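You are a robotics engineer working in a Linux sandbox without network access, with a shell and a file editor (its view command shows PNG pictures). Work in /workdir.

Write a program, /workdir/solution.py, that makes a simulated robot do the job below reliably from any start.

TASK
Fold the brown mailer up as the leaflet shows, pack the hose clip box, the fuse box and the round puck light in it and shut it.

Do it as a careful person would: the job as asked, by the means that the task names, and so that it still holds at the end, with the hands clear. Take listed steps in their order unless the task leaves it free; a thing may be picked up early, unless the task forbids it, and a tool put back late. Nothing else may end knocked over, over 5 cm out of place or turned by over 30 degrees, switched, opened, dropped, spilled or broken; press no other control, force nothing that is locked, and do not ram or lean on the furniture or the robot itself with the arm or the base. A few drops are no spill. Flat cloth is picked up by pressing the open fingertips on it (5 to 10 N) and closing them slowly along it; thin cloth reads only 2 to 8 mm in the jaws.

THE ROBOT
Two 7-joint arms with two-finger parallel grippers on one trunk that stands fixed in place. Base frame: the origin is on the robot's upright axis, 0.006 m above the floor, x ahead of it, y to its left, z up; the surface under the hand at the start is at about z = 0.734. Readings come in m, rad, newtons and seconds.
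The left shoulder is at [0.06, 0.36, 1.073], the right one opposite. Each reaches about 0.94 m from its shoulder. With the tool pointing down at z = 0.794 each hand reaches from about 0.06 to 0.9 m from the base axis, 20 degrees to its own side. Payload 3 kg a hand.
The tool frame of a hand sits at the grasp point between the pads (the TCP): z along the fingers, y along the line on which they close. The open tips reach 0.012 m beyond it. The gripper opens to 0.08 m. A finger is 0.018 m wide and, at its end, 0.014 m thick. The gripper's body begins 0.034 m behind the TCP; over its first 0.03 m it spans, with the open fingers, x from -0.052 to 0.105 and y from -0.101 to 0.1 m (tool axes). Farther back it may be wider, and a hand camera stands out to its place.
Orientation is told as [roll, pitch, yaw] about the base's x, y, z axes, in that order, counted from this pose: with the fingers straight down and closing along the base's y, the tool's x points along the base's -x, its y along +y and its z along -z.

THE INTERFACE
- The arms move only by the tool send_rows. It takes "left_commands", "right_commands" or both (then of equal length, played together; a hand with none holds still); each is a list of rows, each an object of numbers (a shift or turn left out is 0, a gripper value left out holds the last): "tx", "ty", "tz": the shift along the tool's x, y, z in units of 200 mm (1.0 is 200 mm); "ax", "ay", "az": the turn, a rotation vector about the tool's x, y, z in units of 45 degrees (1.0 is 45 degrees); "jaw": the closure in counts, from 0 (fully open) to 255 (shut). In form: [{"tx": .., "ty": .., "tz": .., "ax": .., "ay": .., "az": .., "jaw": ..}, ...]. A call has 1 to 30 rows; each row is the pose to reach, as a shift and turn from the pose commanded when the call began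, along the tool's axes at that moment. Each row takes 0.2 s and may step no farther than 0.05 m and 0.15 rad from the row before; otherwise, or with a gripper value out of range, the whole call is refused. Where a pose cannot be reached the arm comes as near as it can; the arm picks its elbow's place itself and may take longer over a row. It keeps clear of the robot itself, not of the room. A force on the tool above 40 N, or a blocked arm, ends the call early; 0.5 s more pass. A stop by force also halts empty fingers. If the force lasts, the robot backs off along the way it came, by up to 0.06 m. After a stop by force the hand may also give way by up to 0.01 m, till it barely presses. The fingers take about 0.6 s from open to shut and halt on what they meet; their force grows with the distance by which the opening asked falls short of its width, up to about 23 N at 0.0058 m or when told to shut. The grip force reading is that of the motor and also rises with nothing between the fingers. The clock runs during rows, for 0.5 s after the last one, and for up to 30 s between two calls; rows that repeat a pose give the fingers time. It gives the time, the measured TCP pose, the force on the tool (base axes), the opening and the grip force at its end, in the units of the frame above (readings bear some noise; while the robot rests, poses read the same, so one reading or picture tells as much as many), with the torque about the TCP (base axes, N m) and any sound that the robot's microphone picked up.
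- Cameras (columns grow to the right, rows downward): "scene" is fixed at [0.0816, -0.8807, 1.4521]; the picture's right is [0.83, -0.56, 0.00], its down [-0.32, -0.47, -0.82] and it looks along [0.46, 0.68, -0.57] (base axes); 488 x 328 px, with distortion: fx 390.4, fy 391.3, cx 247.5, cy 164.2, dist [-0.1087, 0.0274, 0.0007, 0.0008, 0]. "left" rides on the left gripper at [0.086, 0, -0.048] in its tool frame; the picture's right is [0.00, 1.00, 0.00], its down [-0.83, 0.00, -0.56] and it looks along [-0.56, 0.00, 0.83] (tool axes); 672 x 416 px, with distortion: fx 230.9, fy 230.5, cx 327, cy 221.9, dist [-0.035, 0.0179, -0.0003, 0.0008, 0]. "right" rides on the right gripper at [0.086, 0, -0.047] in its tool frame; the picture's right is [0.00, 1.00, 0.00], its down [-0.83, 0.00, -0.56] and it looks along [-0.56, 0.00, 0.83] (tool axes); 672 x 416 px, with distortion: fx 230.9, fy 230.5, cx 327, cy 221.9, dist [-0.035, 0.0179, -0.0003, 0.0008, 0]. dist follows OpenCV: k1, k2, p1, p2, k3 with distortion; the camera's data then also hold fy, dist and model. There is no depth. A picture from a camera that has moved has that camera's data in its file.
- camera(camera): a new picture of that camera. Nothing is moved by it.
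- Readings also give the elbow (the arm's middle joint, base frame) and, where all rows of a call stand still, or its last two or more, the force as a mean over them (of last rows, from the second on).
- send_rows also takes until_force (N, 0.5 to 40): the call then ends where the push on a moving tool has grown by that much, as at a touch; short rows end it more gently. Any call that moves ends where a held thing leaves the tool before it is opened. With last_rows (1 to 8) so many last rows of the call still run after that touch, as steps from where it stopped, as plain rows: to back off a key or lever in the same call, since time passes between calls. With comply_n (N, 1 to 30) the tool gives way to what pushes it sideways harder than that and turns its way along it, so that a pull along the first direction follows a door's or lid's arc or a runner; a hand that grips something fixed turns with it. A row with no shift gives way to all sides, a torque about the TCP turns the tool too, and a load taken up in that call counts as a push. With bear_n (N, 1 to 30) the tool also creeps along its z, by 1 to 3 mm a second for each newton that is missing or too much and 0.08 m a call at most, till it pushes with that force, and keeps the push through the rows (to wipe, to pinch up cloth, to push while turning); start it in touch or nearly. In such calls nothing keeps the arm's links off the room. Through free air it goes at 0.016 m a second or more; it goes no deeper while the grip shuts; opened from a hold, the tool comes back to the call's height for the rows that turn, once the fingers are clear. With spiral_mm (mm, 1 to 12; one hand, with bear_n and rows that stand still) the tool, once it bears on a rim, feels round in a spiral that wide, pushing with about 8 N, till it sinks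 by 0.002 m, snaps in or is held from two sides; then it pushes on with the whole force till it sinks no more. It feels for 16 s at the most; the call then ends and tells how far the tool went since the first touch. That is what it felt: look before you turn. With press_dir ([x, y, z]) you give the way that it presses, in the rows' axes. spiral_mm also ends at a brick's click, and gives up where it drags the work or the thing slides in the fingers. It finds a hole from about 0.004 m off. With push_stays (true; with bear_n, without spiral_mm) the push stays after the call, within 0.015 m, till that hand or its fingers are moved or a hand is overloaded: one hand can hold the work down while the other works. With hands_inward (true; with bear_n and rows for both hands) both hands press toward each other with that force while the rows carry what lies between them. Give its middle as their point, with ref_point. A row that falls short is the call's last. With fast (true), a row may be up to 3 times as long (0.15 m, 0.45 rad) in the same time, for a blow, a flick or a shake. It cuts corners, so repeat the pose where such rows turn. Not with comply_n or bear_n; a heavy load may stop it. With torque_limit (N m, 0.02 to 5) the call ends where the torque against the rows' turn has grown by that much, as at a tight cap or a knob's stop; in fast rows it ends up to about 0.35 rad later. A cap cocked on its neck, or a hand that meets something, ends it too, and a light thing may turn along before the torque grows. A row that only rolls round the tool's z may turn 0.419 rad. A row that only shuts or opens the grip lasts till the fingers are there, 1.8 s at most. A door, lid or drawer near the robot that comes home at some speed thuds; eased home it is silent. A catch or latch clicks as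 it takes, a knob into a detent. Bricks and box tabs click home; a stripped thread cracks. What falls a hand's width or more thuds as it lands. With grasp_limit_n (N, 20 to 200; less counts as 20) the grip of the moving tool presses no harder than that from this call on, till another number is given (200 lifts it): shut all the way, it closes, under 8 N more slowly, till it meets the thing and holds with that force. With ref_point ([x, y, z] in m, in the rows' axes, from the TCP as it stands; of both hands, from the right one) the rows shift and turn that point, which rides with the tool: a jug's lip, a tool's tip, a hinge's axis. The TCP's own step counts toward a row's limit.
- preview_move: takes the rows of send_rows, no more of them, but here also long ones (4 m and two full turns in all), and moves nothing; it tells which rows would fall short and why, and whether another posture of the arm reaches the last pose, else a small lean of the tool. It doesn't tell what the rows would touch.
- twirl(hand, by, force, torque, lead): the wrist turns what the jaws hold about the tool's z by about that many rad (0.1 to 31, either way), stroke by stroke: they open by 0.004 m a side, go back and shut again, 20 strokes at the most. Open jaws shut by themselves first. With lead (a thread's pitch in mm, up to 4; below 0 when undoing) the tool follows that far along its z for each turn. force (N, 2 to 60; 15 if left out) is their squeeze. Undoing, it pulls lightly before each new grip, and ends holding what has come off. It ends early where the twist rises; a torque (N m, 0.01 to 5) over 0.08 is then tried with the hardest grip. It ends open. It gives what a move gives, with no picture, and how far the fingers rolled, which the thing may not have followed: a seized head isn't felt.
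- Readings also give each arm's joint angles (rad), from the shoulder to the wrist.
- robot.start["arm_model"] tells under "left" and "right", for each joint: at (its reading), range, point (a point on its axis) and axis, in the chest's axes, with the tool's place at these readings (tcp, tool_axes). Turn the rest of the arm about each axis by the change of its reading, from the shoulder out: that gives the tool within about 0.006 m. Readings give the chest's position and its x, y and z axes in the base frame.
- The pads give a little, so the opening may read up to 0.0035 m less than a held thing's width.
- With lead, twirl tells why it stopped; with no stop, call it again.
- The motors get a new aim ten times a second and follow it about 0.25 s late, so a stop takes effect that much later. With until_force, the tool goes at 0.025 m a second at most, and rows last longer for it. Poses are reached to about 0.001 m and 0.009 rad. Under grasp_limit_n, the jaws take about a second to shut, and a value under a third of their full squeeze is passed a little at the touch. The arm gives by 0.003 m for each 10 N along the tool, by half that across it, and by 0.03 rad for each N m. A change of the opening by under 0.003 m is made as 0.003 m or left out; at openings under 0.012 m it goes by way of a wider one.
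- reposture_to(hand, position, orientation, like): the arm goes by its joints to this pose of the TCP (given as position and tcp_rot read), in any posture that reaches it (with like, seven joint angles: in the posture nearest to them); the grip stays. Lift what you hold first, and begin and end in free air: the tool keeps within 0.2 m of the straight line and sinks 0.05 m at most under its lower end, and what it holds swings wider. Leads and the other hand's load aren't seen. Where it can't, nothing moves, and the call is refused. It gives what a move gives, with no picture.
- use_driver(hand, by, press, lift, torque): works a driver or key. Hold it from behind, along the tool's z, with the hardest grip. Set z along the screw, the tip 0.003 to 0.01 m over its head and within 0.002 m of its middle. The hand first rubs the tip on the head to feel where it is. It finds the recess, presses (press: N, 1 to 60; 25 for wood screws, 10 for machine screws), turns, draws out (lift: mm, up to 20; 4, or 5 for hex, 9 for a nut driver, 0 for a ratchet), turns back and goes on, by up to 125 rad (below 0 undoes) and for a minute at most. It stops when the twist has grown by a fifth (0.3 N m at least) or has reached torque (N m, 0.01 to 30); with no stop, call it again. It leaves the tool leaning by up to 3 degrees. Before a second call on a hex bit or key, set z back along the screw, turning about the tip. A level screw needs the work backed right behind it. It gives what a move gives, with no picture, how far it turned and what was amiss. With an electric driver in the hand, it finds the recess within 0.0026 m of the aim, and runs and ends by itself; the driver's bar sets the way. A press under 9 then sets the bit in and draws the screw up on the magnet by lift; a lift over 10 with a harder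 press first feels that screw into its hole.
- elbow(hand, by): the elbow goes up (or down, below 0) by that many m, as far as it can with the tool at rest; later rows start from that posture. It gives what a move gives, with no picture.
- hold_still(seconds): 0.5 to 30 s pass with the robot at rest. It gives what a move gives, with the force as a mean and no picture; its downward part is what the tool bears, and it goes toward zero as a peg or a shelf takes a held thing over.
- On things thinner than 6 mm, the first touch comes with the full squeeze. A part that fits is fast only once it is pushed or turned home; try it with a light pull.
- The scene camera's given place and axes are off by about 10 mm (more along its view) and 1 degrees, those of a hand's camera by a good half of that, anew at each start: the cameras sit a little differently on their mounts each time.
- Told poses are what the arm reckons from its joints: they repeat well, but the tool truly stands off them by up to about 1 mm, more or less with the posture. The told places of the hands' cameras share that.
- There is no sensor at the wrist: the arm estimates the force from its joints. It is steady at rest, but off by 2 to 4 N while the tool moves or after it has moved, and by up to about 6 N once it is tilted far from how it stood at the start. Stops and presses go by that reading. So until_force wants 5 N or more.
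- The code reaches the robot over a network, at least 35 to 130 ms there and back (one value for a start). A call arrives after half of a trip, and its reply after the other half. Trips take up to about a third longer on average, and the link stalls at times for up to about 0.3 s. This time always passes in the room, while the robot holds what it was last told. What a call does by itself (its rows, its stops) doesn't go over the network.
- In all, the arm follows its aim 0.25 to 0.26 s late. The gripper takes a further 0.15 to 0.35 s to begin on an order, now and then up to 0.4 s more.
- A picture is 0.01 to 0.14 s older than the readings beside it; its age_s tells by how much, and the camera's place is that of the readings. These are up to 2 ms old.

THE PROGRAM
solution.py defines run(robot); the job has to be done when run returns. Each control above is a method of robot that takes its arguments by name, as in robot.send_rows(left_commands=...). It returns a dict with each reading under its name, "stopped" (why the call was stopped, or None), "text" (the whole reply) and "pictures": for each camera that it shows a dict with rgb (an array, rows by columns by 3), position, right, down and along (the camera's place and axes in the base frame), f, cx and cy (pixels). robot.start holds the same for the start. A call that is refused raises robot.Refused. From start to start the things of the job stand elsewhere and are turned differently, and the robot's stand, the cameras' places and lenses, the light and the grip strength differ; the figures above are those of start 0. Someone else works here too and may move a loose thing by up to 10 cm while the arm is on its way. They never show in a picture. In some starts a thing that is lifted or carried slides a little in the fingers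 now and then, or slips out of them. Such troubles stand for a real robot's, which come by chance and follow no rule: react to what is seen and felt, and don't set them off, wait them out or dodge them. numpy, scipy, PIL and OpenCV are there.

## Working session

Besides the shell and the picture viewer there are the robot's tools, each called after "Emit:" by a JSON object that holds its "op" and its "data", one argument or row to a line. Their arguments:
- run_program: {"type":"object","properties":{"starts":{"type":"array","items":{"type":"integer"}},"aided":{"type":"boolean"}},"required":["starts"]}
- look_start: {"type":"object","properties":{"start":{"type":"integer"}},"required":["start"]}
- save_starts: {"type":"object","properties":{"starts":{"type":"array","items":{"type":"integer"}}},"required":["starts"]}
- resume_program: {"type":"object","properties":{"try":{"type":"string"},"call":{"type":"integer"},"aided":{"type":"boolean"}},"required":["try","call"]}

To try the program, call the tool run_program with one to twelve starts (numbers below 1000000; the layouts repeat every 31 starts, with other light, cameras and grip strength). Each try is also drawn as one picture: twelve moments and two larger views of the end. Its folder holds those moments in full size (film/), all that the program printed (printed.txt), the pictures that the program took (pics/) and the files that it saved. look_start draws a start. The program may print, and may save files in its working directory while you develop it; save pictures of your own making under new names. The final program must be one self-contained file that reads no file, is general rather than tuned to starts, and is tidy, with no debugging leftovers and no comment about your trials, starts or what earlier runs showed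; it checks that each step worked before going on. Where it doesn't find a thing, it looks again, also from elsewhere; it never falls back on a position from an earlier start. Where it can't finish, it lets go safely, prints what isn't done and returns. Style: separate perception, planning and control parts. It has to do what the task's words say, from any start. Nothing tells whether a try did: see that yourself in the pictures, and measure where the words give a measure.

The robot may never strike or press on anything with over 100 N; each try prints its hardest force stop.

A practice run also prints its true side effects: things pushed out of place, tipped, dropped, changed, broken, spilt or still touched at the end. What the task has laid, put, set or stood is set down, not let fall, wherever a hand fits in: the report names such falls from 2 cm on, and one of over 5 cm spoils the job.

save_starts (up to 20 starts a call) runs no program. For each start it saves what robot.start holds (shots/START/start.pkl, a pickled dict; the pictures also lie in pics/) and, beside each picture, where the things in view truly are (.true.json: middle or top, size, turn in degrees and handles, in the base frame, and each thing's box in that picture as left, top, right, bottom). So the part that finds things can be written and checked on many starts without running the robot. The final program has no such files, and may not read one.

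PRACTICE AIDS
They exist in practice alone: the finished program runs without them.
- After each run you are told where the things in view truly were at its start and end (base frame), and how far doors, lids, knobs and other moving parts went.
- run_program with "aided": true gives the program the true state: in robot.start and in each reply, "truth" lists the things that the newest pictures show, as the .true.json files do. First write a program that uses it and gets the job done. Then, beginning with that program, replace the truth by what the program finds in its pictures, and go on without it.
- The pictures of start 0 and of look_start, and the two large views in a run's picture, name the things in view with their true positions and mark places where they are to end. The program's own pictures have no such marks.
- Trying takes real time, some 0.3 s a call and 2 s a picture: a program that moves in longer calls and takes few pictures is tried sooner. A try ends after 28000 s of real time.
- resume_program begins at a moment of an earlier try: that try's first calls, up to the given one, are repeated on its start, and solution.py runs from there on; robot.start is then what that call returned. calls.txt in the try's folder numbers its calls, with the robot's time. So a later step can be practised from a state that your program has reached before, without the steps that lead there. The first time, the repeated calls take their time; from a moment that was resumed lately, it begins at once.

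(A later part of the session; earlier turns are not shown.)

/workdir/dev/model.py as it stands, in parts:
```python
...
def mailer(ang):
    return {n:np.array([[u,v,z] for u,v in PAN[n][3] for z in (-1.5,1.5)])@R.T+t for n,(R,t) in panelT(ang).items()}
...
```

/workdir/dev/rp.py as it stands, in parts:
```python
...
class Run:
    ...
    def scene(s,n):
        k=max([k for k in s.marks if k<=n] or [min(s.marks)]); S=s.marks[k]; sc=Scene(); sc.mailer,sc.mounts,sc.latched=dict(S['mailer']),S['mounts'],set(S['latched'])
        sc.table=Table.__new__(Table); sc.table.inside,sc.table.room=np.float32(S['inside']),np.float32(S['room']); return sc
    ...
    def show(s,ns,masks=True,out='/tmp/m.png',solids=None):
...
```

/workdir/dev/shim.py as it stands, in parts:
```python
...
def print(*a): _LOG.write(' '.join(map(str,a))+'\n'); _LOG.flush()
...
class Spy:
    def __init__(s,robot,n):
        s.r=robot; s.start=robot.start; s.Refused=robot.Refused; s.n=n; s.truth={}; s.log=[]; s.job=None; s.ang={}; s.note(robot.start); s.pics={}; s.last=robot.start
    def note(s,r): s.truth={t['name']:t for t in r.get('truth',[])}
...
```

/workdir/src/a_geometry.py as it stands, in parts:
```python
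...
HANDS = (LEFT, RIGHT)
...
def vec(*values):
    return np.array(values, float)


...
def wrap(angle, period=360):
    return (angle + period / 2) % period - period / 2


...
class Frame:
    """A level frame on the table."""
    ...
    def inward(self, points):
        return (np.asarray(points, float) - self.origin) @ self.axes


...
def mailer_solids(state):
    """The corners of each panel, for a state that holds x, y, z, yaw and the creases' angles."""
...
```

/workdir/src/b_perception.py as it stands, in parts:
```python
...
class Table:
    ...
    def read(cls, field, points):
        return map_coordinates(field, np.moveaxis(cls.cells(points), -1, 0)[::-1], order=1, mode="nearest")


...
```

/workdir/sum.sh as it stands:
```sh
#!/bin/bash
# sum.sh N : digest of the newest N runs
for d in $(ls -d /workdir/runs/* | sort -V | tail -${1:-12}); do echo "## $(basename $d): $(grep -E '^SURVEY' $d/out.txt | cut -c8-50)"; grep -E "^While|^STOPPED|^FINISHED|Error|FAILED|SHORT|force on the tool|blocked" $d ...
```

Emit:
{"op": "run_program", "data": {
  "starts": [0,3,4,6],
  "aided": true
}}

```text
start 0: the program ran to its end; ended at 1233 s after 571 calls; force stops 4, the hardest at 55 N; side effects: none; picture: runs/058_start0/film.png
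truly, at the start (base frame, m): brown mailer middle [0.378, 0.01, 0.735], turned -90.0 degrees; hose clip box middle [0.471, -0.367, 0.743], turned 117.0 degrees; brown mailer inside top [0.382, 0.01, 0.737], turned -90.0 degrees; fuse box middle [0.691, 0.17, 0.743], turned -87.0 degrees; round puck light middle [0.561, 0.322, 0.743], turned 107.0 degrees; brown mailer right lid wing middle [0.573, -0.109, 0.735], turned to 0.0 degrees (shut 90.0, open 0.0); brown mailer right back ear middle [0.474, -0.119, 0.735], turned to 0.0 degrees (shut 90.0, open 0.0); brown mailer left inner wall middle [0.379, 0.221, 0.735], turned to 0.0 degrees (shut 90.0, open 0.0); brown mailer left wall top middle [0.379, 0.185, 0.735], turned to 0.0 degrees (shut 90.0, open 0.0); brown mailer left back ear middle [0.475, 0.138, 0.735], turned to 0.0 degrees (shut 90.0, open 0.0); brown mailer right inner wall middle [0.377, -0.202, 0.735], turned to 0.0 degrees (shut 90.0, open 0.0); mailer leaflet middle [0.748, -0.466, 0.866], turned -96.0 degrees; brown mailer left outer wall middle [0.379, 0.147, 0.735], turned to 0.0 degrees (shut 90.0, open 0.0); brown mailer right wall top middle [0.378, -0.165, 0.735], turned to 0.0 degrees (shut 90.0, open 0.0); brown mailer left lid wing middle [0.574, 0.126, 0.735], turned to 0.0 degrees (shut 90.0, open 0.0); brown mailer lid middle [0.573, 0.009, 0.735], turned to -0.0 degrees (shut 90.0, open 0.0)
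truly, at the end (base frame, m): brown mailer middle [0.51, -0.137, 0.735], turned 1.0 degrees; hose clip box middle [0.565, -0.141, 0.746], turned -91.0 degrees; brown mailer inside top [0.51, -0.133, 0.737], turned 1.0 degrees; fuse box middle [0.516, -0.134, 0.746], turned 91.0 degrees; round puck light middle [0.455, -0.13, 0.746], turned -143.0 degrees; brown mailer tuck flap middle [0.51, -0.097, 0.943], turned to 61.5 degrees (shut 90.0, open 0.0); brown mailer left lid wing middle [0.411, -0.098, 0.867], turned to 75.5 degrees (shut 90.0, open 0.0); brown mailer lid middle [0.51, -0.072, 0.866], turned to -0.4 degrees (shut 90.0, open 0.0); brown mailer right lid wing middle [0.601, -0.096, 0.867], turned to 92.9 degrees (shut 90.0, open 0.0); brown mailer left wall top middle [0.41, -0.139, 0.803], turned to 87.3 degrees (shut 90.0, open 0.0); brown mailer front wall middle [0.511, -0.202, 0.769], turned to 89.9 degrees (shut 90.0, open 0.0); brown mailer left inner wall middle [0.414, -0.139, 0.77], turned to 92.0 degrees (shut 90.0, open 0.0); brown mailer left outer wall middle [0.407, -0.139, 0.769], turned to 89.6 degrees (shut 90.0, open 0.0); brown mailer right wall top middle [0.611, -0.136, 0.803], turned to 87.2 degrees (shut 90.0, open 0.0); brown mailer back wall middle [0.51, -0.073, 0.769], turned to 89.5 degrees (shut 90.0, open 0.0); brown mailer right inner wall middle [0.607, -0.136, 0.77], turned to 92.2 degrees (shut 90.0, open 0.0)
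truly, parts that move: brown mailer right lid wing turns from 90 (shut) to 0 (open) degrees: 0 at the start, 0 to 159.8 on the way, 92.9 at the end; brown mailer right back ear turns from 90 (shut) to 0 (open) degrees: 0 at the start, -18 to 147.7 on the way, 89.6 at the end; brown mailer left inner wall turns from 90 (shut) to 0 (open) degrees: 0 at the start, 0 to 133.4 on the way, 92 at the end; brown mailer left wall top turns from 90 (shut) to 0 (open) degrees: 0 at the start, 0 to 91.3 on the way, 87.3 at the end; brown mailer left back ear turns from 90 (shut) to 0 (open) degrees: 0 at the start, -18 to 149.2 on the way, 89.6 at the end; brown mailer right inner wall turns from 90 (shut) to 0 (open) degrees: 0 at the start, -0.2 to 135.7 on the way, 92.2 at the end; brown mailer left outer wall turns from 90 (shut) to 0 (open) degrees: 0 at the start, 0 to 90.4 on the way, 89.6 at the end; brown mailer right wall top turns from 90 (shut) to 0 (open) degrees: 0 at the start, -0.1 to 91.3 on the way, 87.2 at the end

start 3: the program ran to its end; ended at 1122 s after 528 calls; force stops 0; side effects: none; picture: runs/058_start3/film.png
truly, at the start (base frame, m): brown mailer middle [0.608, 0.048, 0.751], turned 132.0 degrees; hose clip box middle [0.652, -0.318, 0.759], turned -123.0 degrees; brown mailer inside top [0.605, 0.045, 0.752], turned 132.0 degrees; fuse box middle [0.457, 0.369, 0.758], turned -98.0 degrees; round puck light middle [0.713, 0.295, 0.758], turned -78.0 degrees; brown mailer right inner wall middle [0.465, 0.204, 0.751], turned to 0.0 degrees (shut 90.0, open 0.0); brown mailer right wall top middle [0.49, 0.177, 0.751], turned to 0.0 degrees (shut 90.0, open 0.0); brown mailer right outer wall middle [0.515, 0.149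, 0.751], turned to 0.0 degrees (shut 90.0, open 0.0); brown mailer right front ear middle [0.592, 0.208, 0.751], turned to -0.0 degrees (shut 90.0, open 0.0); brown mailer left lid wing middle [0.543, -0.171, 0.751], turned to 0.0 degrees (shut 90.0, open 0.0); brown mailer lid middle [0.464, -0.084, 0.751], turned to 0.0 degrees (shut 90.0, open 0.0); brown mailer left back ear middle [0.623, -0.113, 0.751], turned to 0.0 degrees (shut 90.0, open 0.0); brown mailer back wall middle [0.535, -0.019, 0.751], turned to -0.0 degrees (shut 90.0, open 0.0); brown mailer right back ear middle [0.45, 0.077, 0.751], turned to 0.0 degrees (shut 90.0, open 0.0); brown mailer tuck flap middle [0.396, -0.146, 0.751], turned to -0.0 degrees (shut 90.0, open 0.0); brown mailer left outer wall middle [0.701, -0.054, 0.751], turned to 0.0 degrees (shut 90.0, open 0.0)
truly, at the end (base frame, m): brown mailer middle [0.509, 0.142, 0.751], turned -170.0 degrees; hose clip box middle [0.652, -0.318, 0.759], turned -123.0 degrees; brown mailer inside top [0.51, 0.138, 0.752], turned -170.0 degrees; fuse box middle [0.457, 0.369, 0.758], turned -98.0 degrees; round puck light middle [0.731, 0.35, 0.758], turned -78.0 degrees; brown mailer lid middle [0.544, -0.049, 0.751], turned to 0.0 degrees (shut 90.0, open 0.0); brown mailer left front ear middle [0.619, 0.26, 0.751], turned to 0.0 degrees (shut 90.0, open 0.0); brown mailer front wall middle [0.492, 0.238, 0.751], turned to 0.0 degrees (shut 90.0, open 0.0); brown mailer tuck flap middle [0.561, -0.141, 0.751], turned to 0.0 degrees (shut 90.0, open 0.0); brown mailer back wall middle [0.527, 0.045, 0.751], turned to -0.0 degrees (shut 90.0, open 0.0); brown mailer left lid wing middle [0.66, -0.029, 0.751], turned to 0.0 degrees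 (shut 90.0, open 0.0); brown mailer left outer wall middle [0.645, 0.167, 0.751], turned to -0.0 degrees (shut 90.0, open 0.0); brown mailer right lid wing middle [0.429, -0.071, 0.751], turned to 0.0 degrees (shut 90.0, open 0.0); brown mailer left wall top middle [0.682, 0.173, 0.751], turned to 0.0 degrees (shut 90.0, open 0.0); brown mailer left back ear middle [0.653, 0.07, 0.751], turned to 0.5 degrees (shut 90.0, open 0.0); brown mailer left inner wall middle [0.718, 0.18, 0.751], turned to 0.0 degrees (shut 90.0, open 0.0)
truly, parts that move: brown mailer right inner wall turns from 90 (shut) to 0 (open) degrees: 0 at the start, 0 to 0 on the way, -0 at the end; brown mailer right wall top turns from 90 (shut) to 0 (open) degrees: 0 at the start, -0.1 to 0 on the way, -0.1 at the end; brown mailer right outer wall turns from 90 (shut) to 0 (open) degrees: 0 at the start, 0 to 0 on the way, -0 at the end; brown mailer right front ear turns from 90 (shut) to 0 (open) degrees: -0 at the start, -0 to -0 on the way, 0 at the end; brown mailer left lid wing turns from 90 (shut) to 0 (open) degrees: 0 at the start, 0 to 0 on the way, 0 at the end; brown mailer lid turns from 90 (shut) to 0 (open) degrees: 0 at the start, 0 to 0 on the way, 0 at the end; brown mailer left back ear turns from 90 (shut) to 0 (open) degrees: 0 at the start, 0 to 0.5 on the way, 0.5 at the end; brown mailer back wall turns from 90 (shut) to 0 (open) degrees: -0 at the start, -0 to -0 on the way, -0 at the end

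start 4: the program ran to its end; ended at 686 s after 303 calls; force stops 2, the hardest at 46 N; side effects: none; picture: runs/058_start4/film.png
truly, at the start (base frame, m): brown mailer middle [0.509, -0.002, 0.732], turned 142.0 degrees; hose clip box middle [0.591, -0.297, 0.74], turned 55.0 degrees; brown mailer inside top [0.506, -0.005, 0.734], turned 142.0 degrees; fuse box middle [0.632, 0.194, 0.74], turned 21.0 degrees; round puck light middle [0.428, 0.289, 0.74], turned -67.0 degrees; brown mailer left inner wall middle [0.675, -0.132, 0.732], turned to 0.0 degrees (shut 90.0, open 0.0); mailer leaflet middle [0.792, -0.423, 0.863], turned -75.0 degrees; brown mailer left back ear middle [0.55, -0.157, 0.732], turned to 0.0 degrees (shut 90.0, open 0.0); brown mailer left wall top middle [0.646, -0.11, 0.732], turned to 0.0 degrees (shut 90.0, open 0.0); brown mailer left outer wall middle [0.617, -0.087, 0.732], turned to 0.0 degrees (shut 90.0, open 0.0); brown mailer left lid wing middle [0.48, -0.228, 0.732], turned to 0.0 degrees (shut 90.0, open 0.0); brown mailer right front ear middle [0.467, 0.154, 0.732], turned to -0.0 degrees (shut 90.0, open 0.0); brown mailer left front ear middle [0.67, -0.005, 0.732], turned to -0.0 degrees (shut 90.0, open 0.0); brown mailer front wall middle [0.569, 0.075, 0.732], turned to 0.0 degrees (shut 90.0, open 0.0); brown mailer back wall middle [0.448, -0.079, 0.732], turned to -0.0 degrees (shut 90.0, open 0.0); brown mailer lid middle [0.388, -0.154, 0.732], turned to 0.0 degrees (shut 90.0, open 0.0)
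truly, at the end (base frame, m): brown mailer middle [0.533, 0.014, 0.732], turned -90.0 degrees; hose clip box middle [0.591, -0.297, 0.74], turned 55.0 degrees; brown mailer inside top [0.537, 0.014, 0.734], turned -90.0 degrees; fuse box middle [0.7, 0.39, 0.74], turned 20.0 degrees; round puck light middle [0.413, 0.44, 0.74], turned -67.0 degrees; brown mailer tuck flap middle [0.625, 0.014, 0.952], turned to 20.6 degrees (shut 90.0, open 0.0); brown mailer right lid wing middle [0.62, -0.104, 0.862], turned to 0.1 degrees (shut 90.0, open 0.0); brown mailer left lid wing middle [0.621, 0.131, 0.861], turned to 0.0 degrees (shut 90.0, open 0.0); brown mailer left inner wall middle [0.534, 0.152, 0.814], turned to 50.4 degrees (shut 90.0, open 0.0); brown mailer lid middle [0.62, 0.014, 0.861], turned to 0.5 degrees (shut 90.0, open 0.0); brown mailer left wall top middle [0.534, 0.168, 0.783], turned to 27.4 degrees (shut 90.0, open 0.0); brown mailer right front ear middle [0.463, -0.114, 0.765], turned to -0.8 degrees (shut 90.0, open 0.0); brown mailer left front ear middle [0.494, 0.116, 0.769], turned to 86.8 degrees (shut 90.0, open 0.0); brown mailer left back ear middle [0.576, 0.117, 0.77], turned to 83.5 degrees (shut 90.0, open 0.0); brown mailer left outer wall middle [0.534, 0.142, 0.756], turned to 43.5 degrees (shut 90.0, open 0.0); brown mailer right back ear middle [0.604, -0.115, 0.764], turned to -3.7 degrees (shut 90.0, open 0.0)
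truly, parts that move: brown mailer left inner wall turns from 90 (shut) to 0 (open) degrees: 0 at the start, 0 to 83 on the way, 50.4 at the end; brown mailer left back ear turns from 90 (shut) to 0 (open) degrees: 0 at the start, -16.7 to 144.2 on the way, 83.5 at the end; brown mailer left wall top turns from 90 (shut) to 0 (open) degrees: 0 at the start, 0 to 54.3 on the way, 27.4 at the end; brown mailer left outer wall turns from 90 (shut) to 0 (open) degrees: 0 at the start, 0 to 85.3 on the way, 43.5 at the end; brown mailer left lid wing turns from 90 (shut) to 0 (open) degrees: 0 at the start, 0 to 0 on the way, 0 at the end; brown mailer right front ear turns from 90 (shut) to 0 (open) degrees: -0 at the start, -10.7 to -0 on the way, -0.8 at the end; brown mailer left front ear turns from 90 (shut) to 0 (open) degrees: -0 at the start, -10.7 to 149.9 on the way, 86.8 at the end; brown mailer front wall turns from 90 (shut) to 0 (open) degrees: 0 at the start, 0 to 140.1 on the way, 82.1 at the end

start 6: the program ran to its end; ended at 988 s after 463 calls; force stops 0; side effects: none; picture: runs/058_start6/film.png
truly, at the start (base frame, m): brown mailer middle [0.423, 0.0, 0.745], turned -62.0 degrees; hose clip box middle [0.567, -0.311, 0.753], turned -10.0 degrees; brown mailer inside top [0.426, 0.002, 0.747], turned -62.0 degrees; fuse box middle [0.58, 0.318, 0.753], turned -108.0 degrees; round puck light middle [0.424, 0.33, 0.753], turned -140.0 degrees; brown mailer right back ear middle [0.568, -0.069, 0.745], turned to 0.0 degrees (shut 90.0, open 0.0); brown mailer right inner wall middle [0.522, -0.187, 0.745], turned to 0.0 degrees (shut 90.0, open 0.0); brown mailer right wall top middle [0.505, -0.155, 0.745], turned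 to 0.0 degrees (shut 90.0, open 0.0); brown mailer right outer wall middle [0.487, -0.122, 0.745], turned to 0.0 degrees (shut 90.0, open 0.0); brown mailer right lid wing middle [0.65, -0.013, 0.745], turned to 0.0 degrees (shut 90.0, open 0.0); brown mailer left lid wing middle [0.54, 0.195, 0.745], turned to 0.0 degrees (shut 90.0, open 0.0); brown mailer back wall middle [0.51, 0.046, 0.745], turned to -0.0 degrees (shut 90.0, open 0.0); brown mailer right front ear middle [0.398, -0.159, 0.745], turned to -0.0 degrees (shut 90.0, open 0.0); mailer leaflet middle [0.813, -0.319, 0.877], turned -106.0 degrees; brown mailer tuck flap middle [0.677, 0.134, 0.745], turned to -0.0 degrees (shut 90.0, open 0.0); brown mailer lid middle [0.595, 0.091, 0.745], turned to -0.0 degrees (shut 90.0, open 0.0)
truly, at the end (base frame, m): brown mailer middle [0.541, -0.001, 0.745], turned -90.0 degrees; hose clip box middle [0.539, -0.051, 0.756], turned -1.0 degrees; brown mailer inside top [0.545, -0.001, 0.747], turned -90.0 degrees; fuse box middle [0.71, 0.241, 0.753], turned -87.0 degrees; round puck light middle [0.412, 0.381, 0.753], turned -140.0 degrees; brown mailer tuck flap middle [0.587, -0.001, 0.966], turned to 17.4 degrees (shut 90.0, open 0.0); brown mailer right lid wing middle [0.601, -0.118, 0.877], turned to 0.4 degrees (shut 90.0, open 0.0); brown mailer left lid wing middle [0.602, 0.117, 0.877], turned to -0.2 degrees (shut 90.0, open 0.0); brown mailer right wall top middle [0.54, -0.101, 0.814], turned to 88.2 degrees (shut 90.0, open 0.0); brown mailer lid middle [0.602, -0.001, 0.876], turned to 3.8 degrees (shut 90.0, open 0.0); brown mailer left wall top middle [0.541, 0.1, 0.814], turned to 87.8 degrees (shut 90.0, open 0.0); brown mailer right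 outer wall middle [0.54, -0.104, 0.78], turned to 89.6 degrees (shut 90.0, open 0.0); brown mailer left outer wall middle [0.541, 0.103, 0.78], turned to 89.6 degrees (shut 90.0, open 0.0); brown mailer right inner wall middle [0.54, -0.097, 0.78], turned to 91.2 degrees (shut 90.0, open 0.0); brown mailer left inner wall middle [0.541, 0.096, 0.78], turned to 91.6 degrees (shut 90.0, open 0.0); brown mailer front wall middle [0.477, 0.0, 0.779], turned to 90.2 degrees (shut 90.0, open 0.0)
truly, parts that move: brown mailer right back ear turns from 90 (shut) to 0 (open) degrees: 0 at the start, -19.3 to 147.5 on the way, 89.6 at the end; brown mailer right inner wall turns from 90 (shut) to 0 (open) degrees: 0 at the start, 0 to 133 on the way, 91.2 at the end; brown mailer right wall top turns from 90 (shut) to 0 (open) degrees: 0 at the start, -0.3 to 91.3 on the way, 88.2 at the end; brown mailer right outer wall turns from 90 (shut) to 0 (open) degrees: 0 at the start, 0 to 90.5 on the way, 89.6 at the end; brown mailer right lid wing turns from 90 (shut) to 0 (open) degrees: 0 at the start, 0 to 0.6 on the way, 0.4 at the end; brown mailer left lid wing turns from 90 (shut) to 0 (open) degrees: 0 at the start, -0.2 to 0 on the way, -0.2 at the end; brown mailer back wall turns from 90 (shut) to 0 (open) degrees: -0 at the start, -0 to 144.7 on the way, 89.4 at the end; brown mailer right front ear turns from 90 (shut) to 0 (open) degrees: -0 at the start, -10.1 to 152.6 on the way, 89.6 at the end
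```

```bash
cd /workdir && ./sum.sh 4
```

```text
## 058_start0: [378.4   9.9  -0.2] 733.8 |M -0 0 -0 y0| [-
[545] withdraw+9.travel R(-23 -1 181.6) F(1 -1 -2) g46.0 |M -57 0 22 y1 t5| lid=-0 tuck=102 right hand SHORT: row 1 (row 1: the arm would meet the other arm; short by 0.0
While withdrawing: a hand fell short of its aim
[546] withdraw+8.rise R(-23 -0 183.9) F(-0 -0 -3) g46.0 |M -57 0 24 y-0 t5| right hand SHORT: row 1 (row 1: the arm would meet the other arm; short by 0.003 m and 0.0 rad
[547] withdraw+9.travel R(-23 -0 184.3) F(-1 0 -4) g46.0 |M -57 0 25 y-0 t5| B=89 right hand SHORT: row 1 (row 1: the arm would meet the other arm; short by 0.026 m and 0
While withdrawing: a hand fell short of its aim
[563] withdraw+9.travel R(-24 -2 190.5) F(-0 -1 -3) g46.4 |M -59 -2 20 y1 t7| lid=-6 right hand SHORT: row 1 (row 1: the arm would meet the other arm; short by 0.004 m an
While withdrawing: a hand fell short of its aim
[564] withdraw+8.rise R(-24 -2 190.9) F(-0 -1 -3) g46.4 |M -59 -2 21 y1 t7| right hand SHORT: row 1 (row 1: the arm would meet the other arm; short by 0.005 m and 0.0 rad
## 058_start3: [ 607.8   47.7 -137.6] 749.7 |M -0 -0 -0 y-
[55] withdraw+9.travel R(-95 25 311.7) F(2 -1 -1) g0.0 |M 9 -137 -0 y58| right hand SHORT: row 11 (row 11: the arm is stretched; short by 0.029 m and 0.0 rad)
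While withdrawing: a hand fell short of its aim
While making room: the right hand felt no table
While making room: the right hand felt no table
While making room: the right hand felt no table
While making room: the right hand felt no table
While making room: the right hand felt no table
While making room: the right hand felt no table
## 058_start4: [ 509.    -1.3 -128.2] 731.5 |M 1 0 -1 y0| 
STOPPED could not roll in the left wall
## 058_start6: [422.8   0.6  27.8] 744.1 |M -0 -1 -1 y0| [
While making room: the grip missed the fuse box
While trying to pack the round puck light: the round puck light has slid in the fingers
While trying to pack the round puck light: the round puck light has slid in the fingers
STOPPED could not pack the round puck light
```

```bash
cd /workdir && sed -i 's/|force on the tool|/|LIMIT|/' sum.sh; sed -n '/== 5/,$p' runs/058_start4/out.txt | cut -c1-170 | head -36; grep SEAT runs/058_start[06]/out.txt; grep -E "slide_flat|SEE2" runs/058_start3/out.txt | head -16 | cut -c1-150
```

```text
== 5 roll in the left wall @253
  [259] SEE1  [531.3  17.1   0.3] |M -0 -0 -1 y-0| 72/0.95
[263] roll_side+6.find_table L(-31 301 11.4) F(1 0 -0) g55.9 |M -1 -2 -1 y-1| B=80 F=90 Rbe=-4 stopped in row 11 (left hand): TOUCH
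[270] roll_side+14.follow L(-9 89 72.3) F(-1 -2 7) g56.1 |M 3 -3 -1 y-1| Lbe=99 Lfe=89 Li=83 Lo=85 Lt=30 stopped in row 8 (left hand): LIMIT 45 N
While trying to roll in the left wall: stopped in row 8 (left hand): the force on the tool passed its limit at 45 N (the readings are from after the stop); the commanded 
  [280] SEE2  [533.7  16.3  -0.3] |M -1 -0 -1 y0| 251/0.92 F=82(90) Lo=37(41) Lt=-0(28) Li=79(49)
  [285] SEE1  [532.9  14.3  -0.3] |M -1 1 -1 y0| 64/0.98
[289] roll_side+6.find_table L(-31 300 11.3) F(-3 -0 0) g55.9 |M -2 -1 -1 y0| B=78 Li=48 Lo=40 Lt=28 stopped in row 12 (left hand): TOUCH
[293] roll_side+14.follow L(-10 88 72.9) F(-1 -2 6) g56.1 |M 0 -1 -1 y0| B=80 Li=82 Lo=85 Lt=30 stopped in row 8 (left hand): LIMIT 46 N
While trying to roll in the left wall: stopped in row 8 (left hand): the force on the tool passed its limit at 46 N (the readings are from after the stop); the commanded 
  [303] SEE2  [533.5  14.7  -0.3] |M -0 -1 -1 y0| 275/0.97 F=82(90) Lo=45(44) Lt=5(27) Li=71(50)
STOPPED could not roll in the left wall
runs/058_start0/out.txt:  [403] SEAT [ 1.1 -0.2 -0.7] [-1.3 -0.2  0.6] 0
runs/058_start0/out.txt:  [426] SEAT None [ 2.4  0.3 -0.4] 0
runs/058_start0/out.txt:  [449] SEAT [ 0.4  0.3 -0.1] [-0.5 -0.1 -1.3] 0
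runs/058_start6/out.txt:  [412] SEAT [ 2.8  1.5 -1.3] [-0.1  0.4  0.4] 0
runs/058_start6/out.txt:  [434] SEAT [13.7 -2.9 -0.2] [ 2.3 -0.4 -0.1] 0
runs/058_start6/out.txt:  [454] SEAT [13.9 -2.1 -1.8] [1.8 0.4 0. ] 0
  [39] SEE2  [ 607.8   47.4 -137.6] |M -1 -0 -0 y-0| 247/0.99
[43] slide_flat+7.find_table L(-85 -175 12.0) F(-0 2 1) g0.0 |M -1 -0 -0 y-0| stopped in row 13 (left hand): TOUCH
[47] slide_flat+7.find_table R(81 179 11.7) F(2 -0 1) g0.0 |M -1 -0 -0 y-0| stopped in row 14 (right hand): TOUCH
  [58] SEE2  [509.2 142.  -79.8] |M -0 -0 -0 y-0| 247/0.98
[64] slide_flat+7.find_table L(-81 180 12.1) F(1 0 1) g0.0 |M -0 -0 -0 y-0| stopped in row 12 (left hand): TOUCH
  [77] SEE2  [509.2 141.9 -79.8] |M -0 -0 -0 y-0| 248/0.99
[81] slide_flat+7.find_table L(-81 179 12.1) F(-0 0 2) g0.0 |M -0 -0 -0 y-0| stopped in row 12 (left hand): TOUCH
  [94] SEE2  [509.1 142.  -79.7] |M -0 -0 -0 y-0| 248/0.99
[98] slide_flat+7.find_table L(-81 180 12.2) F(2 1 2) g0.0 |M -0 -0 -0 y-0| stopped in row 11 (left hand): TOUCH
  [111] SEE2  [509.1 142.  -79.7] |M -0 -0 -0 y-0| 247/0.99
[116] slide_flat+7.find_table L(-81 180 11.9) F(1 -0 2) g0.0 |M -0 -0 -0 y-0| stopped in row 12 (left hand): TOUCH
  [129] SEE2  [509.2 142.1 -79.8] |M 0 -0 -0 y-0| 247/0.99
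[134] slide_flat+7.find_table L(-80 179 12.1) F(2 -0 0) g0.0 |M 0 -0 -0 y-0| stopped in row 13 (left hand): TOUCH
  [147] SEE2  [509.4 142.  -79.8] |M -0 -0 -0 y-0| 244/0.98
[152] slide_flat+7.find_table L(-80 179 12.0) F(1 -1 2) g0.0 |M -0 -0 -0 y-0| stopped in row 11 (left hand): TOUCH
  [165] SEE2  [509.2 142.  -79.7] |M -0 -0 -0 y-0| 247/0.98
```

```bash
cd /workdir && sed -n '/== 12/,$p' runs/058_start0/out.txt | grep -v -E "THING|grip_card|wait" | cut -c1-170 | head -52
```

```text
== 12 fold the left wing @460
  [466] SEE1  [519.4  39.8   0.2] |M -0 0 -0 y-0| 73/0.99
  [483] SEE2  [520.2  40.5  -0.5] |M -1 -0 -0 y0| 241/1.00 tuck=10(11) Lw=94(93) Rt=83(88)
== 13 fold the right wing @483
  [489] SEE1  [520.1  40.7  -0.8] |M -1 -1 -0 y-0| 65/1.00
  [506] SEE2  [520.1  41.3  -0.4] |M -1 -0 -0 y0| 224/1.00 tuck=10(11) Rt=83(88) Rw=95(94)
== 14 fold the tuck @506
  [513] SEE1  [518.6  41.9  -0.3] |M 0 -1 -0 y-1| 55/1.00
  [523] SEE2  [510.1 -11.4  89.9] |M 0 1 -0 y0| 160/0.90 Lw=100(75) Rt=82(88)
  [535] SEE2  [510.8   1.7  90.3] |M -1 1 -0 y-0| 181/0.92 tuck=48(48) Lw=99(75) Rt=82(88)
== 15 shut the lid @535
[543] shut_lid+9.follow R(-23 -2 153.7) F(1 -1 3) g47.9 |M -51 -2 -0 y-0| B=91 Lw=75 Ri=92 Rt=87 Rw=93 lid=8 tuck=98 stopped in row 8 (right hand): LIMIT 44 N
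While trying to shut the lid: stopped in row 8 (right hand): the force on the tool passed its limit at 44 N (the readings are from after the stop); the commanded pose is 
[545] withdraw+9.travel R(-23 -1 181.6) F(1 -1 -2) g46.0 |M -57 0 22 y1 t5| lid=-0 tuck=102 right hand SHORT: row 1 (row 1: the arm would meet the other arm; short by 0.0
While withdrawing: a hand fell short of its aim
[546] withdraw+8.rise R(-23 -0 183.9) F(-0 -0 -3) g46.0 |M -57 0 24 y-0 t5| right hand SHORT: row 1 (row 1: the arm would meet the other arm; short by 0.003 m and 0.0 rad
[547] withdraw+9.travel R(-23 -0 184.3) F(-1 0 -4) g46.0 |M -57 0 25 y-0 t5| B=89 right hand SHORT: row 1 (row 1: the arm would meet the other arm; short by 0.026 m and 0
While withdrawing: a hand fell short of its aim
  [553] SEE2  [509.2 -73.7  90.2] |M 1 0 -0 y-0| 177/0.92 lid=5(4) tuck=59(60) Lw=100(75)
[558] shut_lid+6.follow R(-33 -0 150.3) F(1 -1 2) g59.7 |M -39 0 -0 y1| B=91 lid=18 tuck=83 stopped in row 25 (right hand): the held thing left the tool
[561] shut_lid+9.follow R(-24 -3 153.5) F(0 1 4) g49.0 |M -48 -2 -0 y1| lid=9 tuck=96 stopped in row 8 (right hand): LIMIT 48 N
While trying to shut the lid: stopped in row 8 (right hand): the force on the tool passed its limit at 48 N (the readings are from after the stop); the commanded pose is 
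[562] withdraw+8.rise R(-24 -2 164.8) F(-0 -0 -2) g46.0 |M -69 -2 1 y1 t1| B=90 lid=-1 tuck=99 stopped in row 2 (right hand): the held thing left the tool
[563] withdraw+9.travel R(-24 -2 190.5) F(-0 -1 -3) g46.4 |M -59 -2 20 y1 t7| lid=-6 right hand SHORT: row 1 (row 1: the arm would meet the other arm; short by 0.004 m an
While withdrawing: a hand fell short of its aim
[564] withdraw+8.rise R(-24 -2 190.9) F(-0 -1 -3) g46.4 |M -59 -2 21 y1 t7| right hand SHORT: row 1 (row 1: the arm would meet the other arm; short by 0.005 m and 0.0 rad
[565] withdraw+9.travel R(-24 -2 190.9) F(-0 -2 -3) g46.4 |M -59 -2 21 y1 t7| right hand SHORT: row 1 (row 1: the arm would meet the other arm; short by 0.03 m and 0.0 ra
While withdrawing: a hand fell short of its aim
  [571] SEE2  [ 511.1 -137.8   90.6] |M 1 1 -0 y0| 171/0.91 lid=2(-0) tuck=60(62) Lw=100(76)
STOPPED could not shut the lid
```

```bash
cd /workdir && sed -i "s/s.r=robot; s.start/s.quiet=0; s.r=robot; s.start/" dev/shim.py; cat > dev/ang.py <<'E'
import sys,glob,pickle
# ang.py runglob crease... : history of true angles
for d in sorted(glob.glob('/workdir/runs/'+sys.argv[1])):
    L=pickle.load(open(d+'/log.pkl','rb'))['log']
    for c in sys.argv[2:]:
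        o=[];last=0
        for r in L:
            for t in r.get('truth',[]):
                if t['name']=='brown mailer '+c and abs(t['now']-last)>1.4: last=t['now']; o.append(f"{r['n']}:{last:.0f}")
        print(d.split('/')[-1],c,*o)
E
python3 dev/ang.py '05[38]*' 'back wall' | cut -c1-200;  python3 dev/ang.py '05[38]*' 'front wall' | cut -c1-70; cat > /tmp/t6.py <<'E'
exec(open('/workdir/dev/rp.py').read())
r=Run('058_start0'); sc=r.scene(535); r.show([534,535],solids=mailer_solids(sc.mailer),masks=False)
E
python3 /tmp/t6.py
```

```text
053_start0 back wall 138:39 142:137 143:142 144:146 145:86 175:82 177:80 189:78 194:64 222:86 237:83 249:85 256:88 288:90 356:88
053_start1 back wall 138:38 142:136 143:142 144:145 145:86 158:83 160:78 178:64 202:66 206:87 221:83 240:88 354:89
053_start2 back wall 111:38 115:135 116:141 117:145 118:85 147:82 149:79 166:63 190:65 194:86 209:83 224:84 228:88
053_start3 back wall
053_start4 back wall 255:40 259:135 260:141 261:144 262:84 275:81 277:77 290:75 309:64 337:84 352:81 365:82 367:84 371:88
053_start5 back wall 188:38 192:137 193:142 194:146 195:86 224:83 226:77 244:62 246:63 268:65 272:86 287:83 306:88
053_start6 back wall 186:39 190:136 191:141 192:145 193:84 221:81 223:75 242:66 270:85 285:82 300:84 304:88
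053_start7 back wall 111:36 115:136 116:141 117:145 118:86 132:84 134:82 146:80 151:64 175:66 178:64 179:87 186:85 194:83 209:85 213:88
058_start0 back wall 130:40 134:136 135:141 136:144 137:85 166:81 168:78 181:76 186:64 213:65 217:85 233:82 245:85 252:88 367:89 540:91 544:90 558:91 562:90
058_start3 back wall
058_start4 back wall 170:39 174:135 175:140 176:144 177:84 191:80 193:76 211:64 242:84 258:80 284:78 293:80
058_start6 back wall 133:38 137:136 138:141 139:145 140:86 167:82 169:76 202:64 229:66 233:86 248:82 263:85 267:88 390:89
053_start0 front wall 84:14 86:140 87:142 88:83 175:90 178:83 189:90 2
053_start1 front wall 80:14 82:140 83:142 84:83 98:90 101:83 158:90 16
053_start2 front wall 68:15 70:141 71:143 72:84 147:90 150:84 161:90 1
053_start3 front wall
053_start4 front wall 197:15 199:141 200:143 201:83 215:90 218:83 275:
053_start5 front wall 130:14 132:140 134:82 148:90 151:83 224:90 227:8
053_start6 front wall 101:15 103:141 104:142 105:83 135:90 138:83 221:
053_start7 front wall 68:14 70:140 71:142 72:83 132:90 135:83 146:90 1
058_start0 front wall 85:14 87:139 89:82 166:90 169:82 181:90 199:82 2
058_start3 front wall
058_start4 front wall 110:14 112:139 114:82 128:90 131:82 191:90 194:8
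058_start6 front wall 56:14 58:139 60:82 91:90 94:82 167:90 170:82 197
```

View /tmp/m.png

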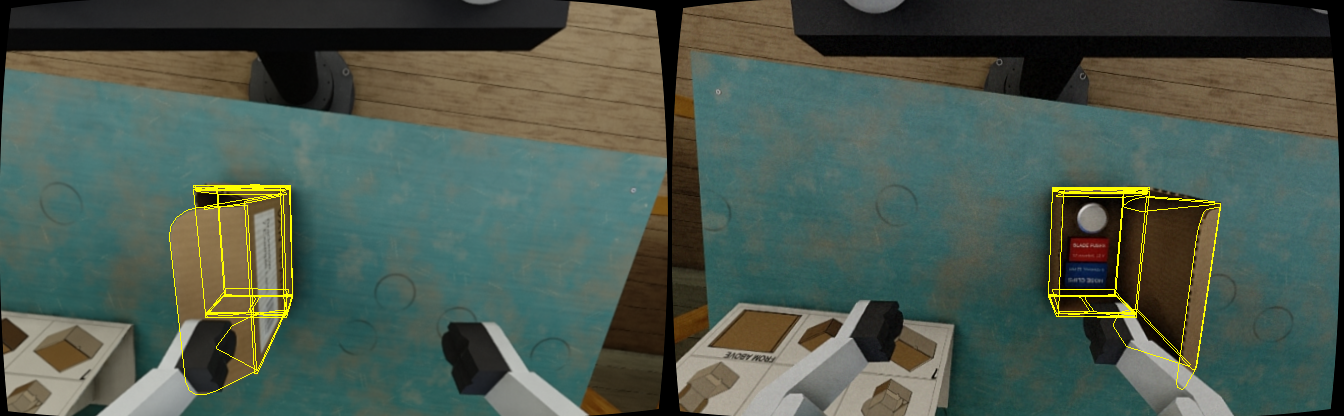

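```bash
cd /workdir && cat > dev/det.py <<'E'
exec(open('/workdir/dev/rp.py').read())
# det.py run first last : details from log.pkl in the true mailer frame at first
r=Run(sys.argv[1]); a,b=int(sys.argv[2]),int(sys.argv[3]); F=None; old={}; oldp={}
for e in r.L['log']:
    T={t['name']:t for t in e.get('truth',[])}; m=T.get('brown mailer')
    if not a<=e['n']<=b or not m: continue
    F=F or Frame(1000*m['centre'][0],1000*m['centre'][1],m['yaw']+90,r.scene(a).mailer['z']); o=f"[{e['n']}]"
    for h in HANDS:
        p=F.inward(1000*vec(*e[h+'_position']))
        if np.linalg.norm(p-oldp.get(h,0))>1: o+=' %s(%.0f %.0f %.0f) F(%.0f %.0f %.0f) g%.0f'%(h[0].upper(),*p,*(vec(*e[h+'_wrist_force'])@F.axes),e[h+'_finger_gap']*1000); oldp[h]=p
    A={''.join(w[0] for w in n[13:].split()):t['now'] for n,t in T.items() if 'now' in t}; ch={k:v for k,v in A.items() if abs(v-old.get(k,0))>1.4}; old.update(ch)
    print(o,'M',np.round(F.inward(1000*vec(*m['centre']))).astype(int),round(wrap(m['yaw']+90-F.yaw)),*[f'{k}={v:.0f}' for k,v in ch.items()],(e['stopped'] or '')[:18],e.get('heard',''))
E
python3 dev/det.py 058_start4 256 271; python3 dev/ang.py '05[38]*' 'left wall top' | cut -c1-110
```

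```text
[256] L(-6 311 339) F(-3 -0 -1) g80 R(-71 -91 95) F(-1 -0 2) g50 M [0 0 1] 0 fw=82 rbe=-4 bw=84 lfe=87 tf=21  
[257] R(-65 -77 55) F(-1 0 1) g50 M [0 0 1] 0 lbe=83  
[258] M [ 0 -2  1] -1 fw=90 bw=80  
[260] M [ 0 -2  1] -1  
[261] L(-28 301 41) F(-2 1 -0) g56 R(-64 -77 55) F(-2 0 14) g3 M [ 0 -2  1] -1  
[262] L(-28 301 16) F(0 -1 1) g56 M [ 0 -2  1] -1  
[263] L(-28 301 11) F(1 0 -0) g56 M [ 0 -2  1] -1 stopped in row 11  
[264] L(-28 287 12) F(-1 6 -2) g55 M [ 0 -2  1] -1  
[265] L(-27 265 63) F(-2 6 2) g55 M [ 1 -3  1] -1 liw=22 lwt=24  
[266] L(-28 297 12) F(-1 -1 1) g56 M [ 1 -3  1] -1 liw=6 lwt=6  
[267] L(-28 244 68) F(-1 2 2) g56 M [ 1 -3  1] -1 liw=25 lwt=42  
[268] L(-8 218 67) F(-7 3 16) g56 M [ 3 -4  1] -2 liw=53 lwt=36  
[269] L(-9 97 87) F(-3 1 2) g56 R(-64 -78 55) F(-0 0 14) g3 M [ 2 -4  1] -1 lwt=54 liw=48 low=76 lfe=89 lbe=86  
[270] L(-7 89 72) F(-1 -2 7) g56 R(-62 -78 55) F(1 -1 2) g3 M [ 4 -3  1] -1 lwt=30 liw=83 low=85 lbe=99 stopped in row 8 ( 
[271] L(-8 90 82) F(-2 1 2) g56 M [ 3 -3  1] -1 liw=72 lwt=36 low=75 lbe=86  
053_start0 left wall top 244:18 245:4 246:19 247:8 248:16 250:43 251:32 252:91 253:81 254:69 256:85 257:84 258
053_start1 left wall top 228:15 229:1 230:16 231:7 232:13 234:44 235:35 236:91 237:73 238:68 240:81 242:89
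053_start2 left wall top 216:16 217:2 218:16 219:7 220:13 222:52 223:40 224:89 225:73 226:68 228:89
053_start3 left wall top
053_start4 left wall top 359:20 360:5 361:23 362:12 363:20 365:52 366:40 367:85 368:71 369:67 371:89
053_start5 left wall top 294:17 295:3 296:18 297:9 298:14 300:50 301:40 302:84 303:70 304:66 306:85 308:89
053_start6 left wall top 292:16 293:2 294:17 295:7 296:13 298:52 299:40 300:89 301:74 302:69 304:81 306:89
053_start7 left wall top 201:15 202:-0 203:14 204:8 205:10 207:45 208:34 209:91 210:75 211:68 213:82 215:89
058_start0 left wall top 240:18 241:3 242:18 243:8 244:15 246:43 247:32 248:91 249:78 250:68 252:86 254:90 514
058_start3 left wall top
058_start4 left wall top 265:24 266:6 267:42 268:36 269:54 270:30 271:36 276:28 291:30 292:36 293:30 294:35 29
058_start6 left wall top 255:18 256:4 257:20 258:10 259:16 261:41 262:34 263:91 264:75 265:70 267:82 269:89
```

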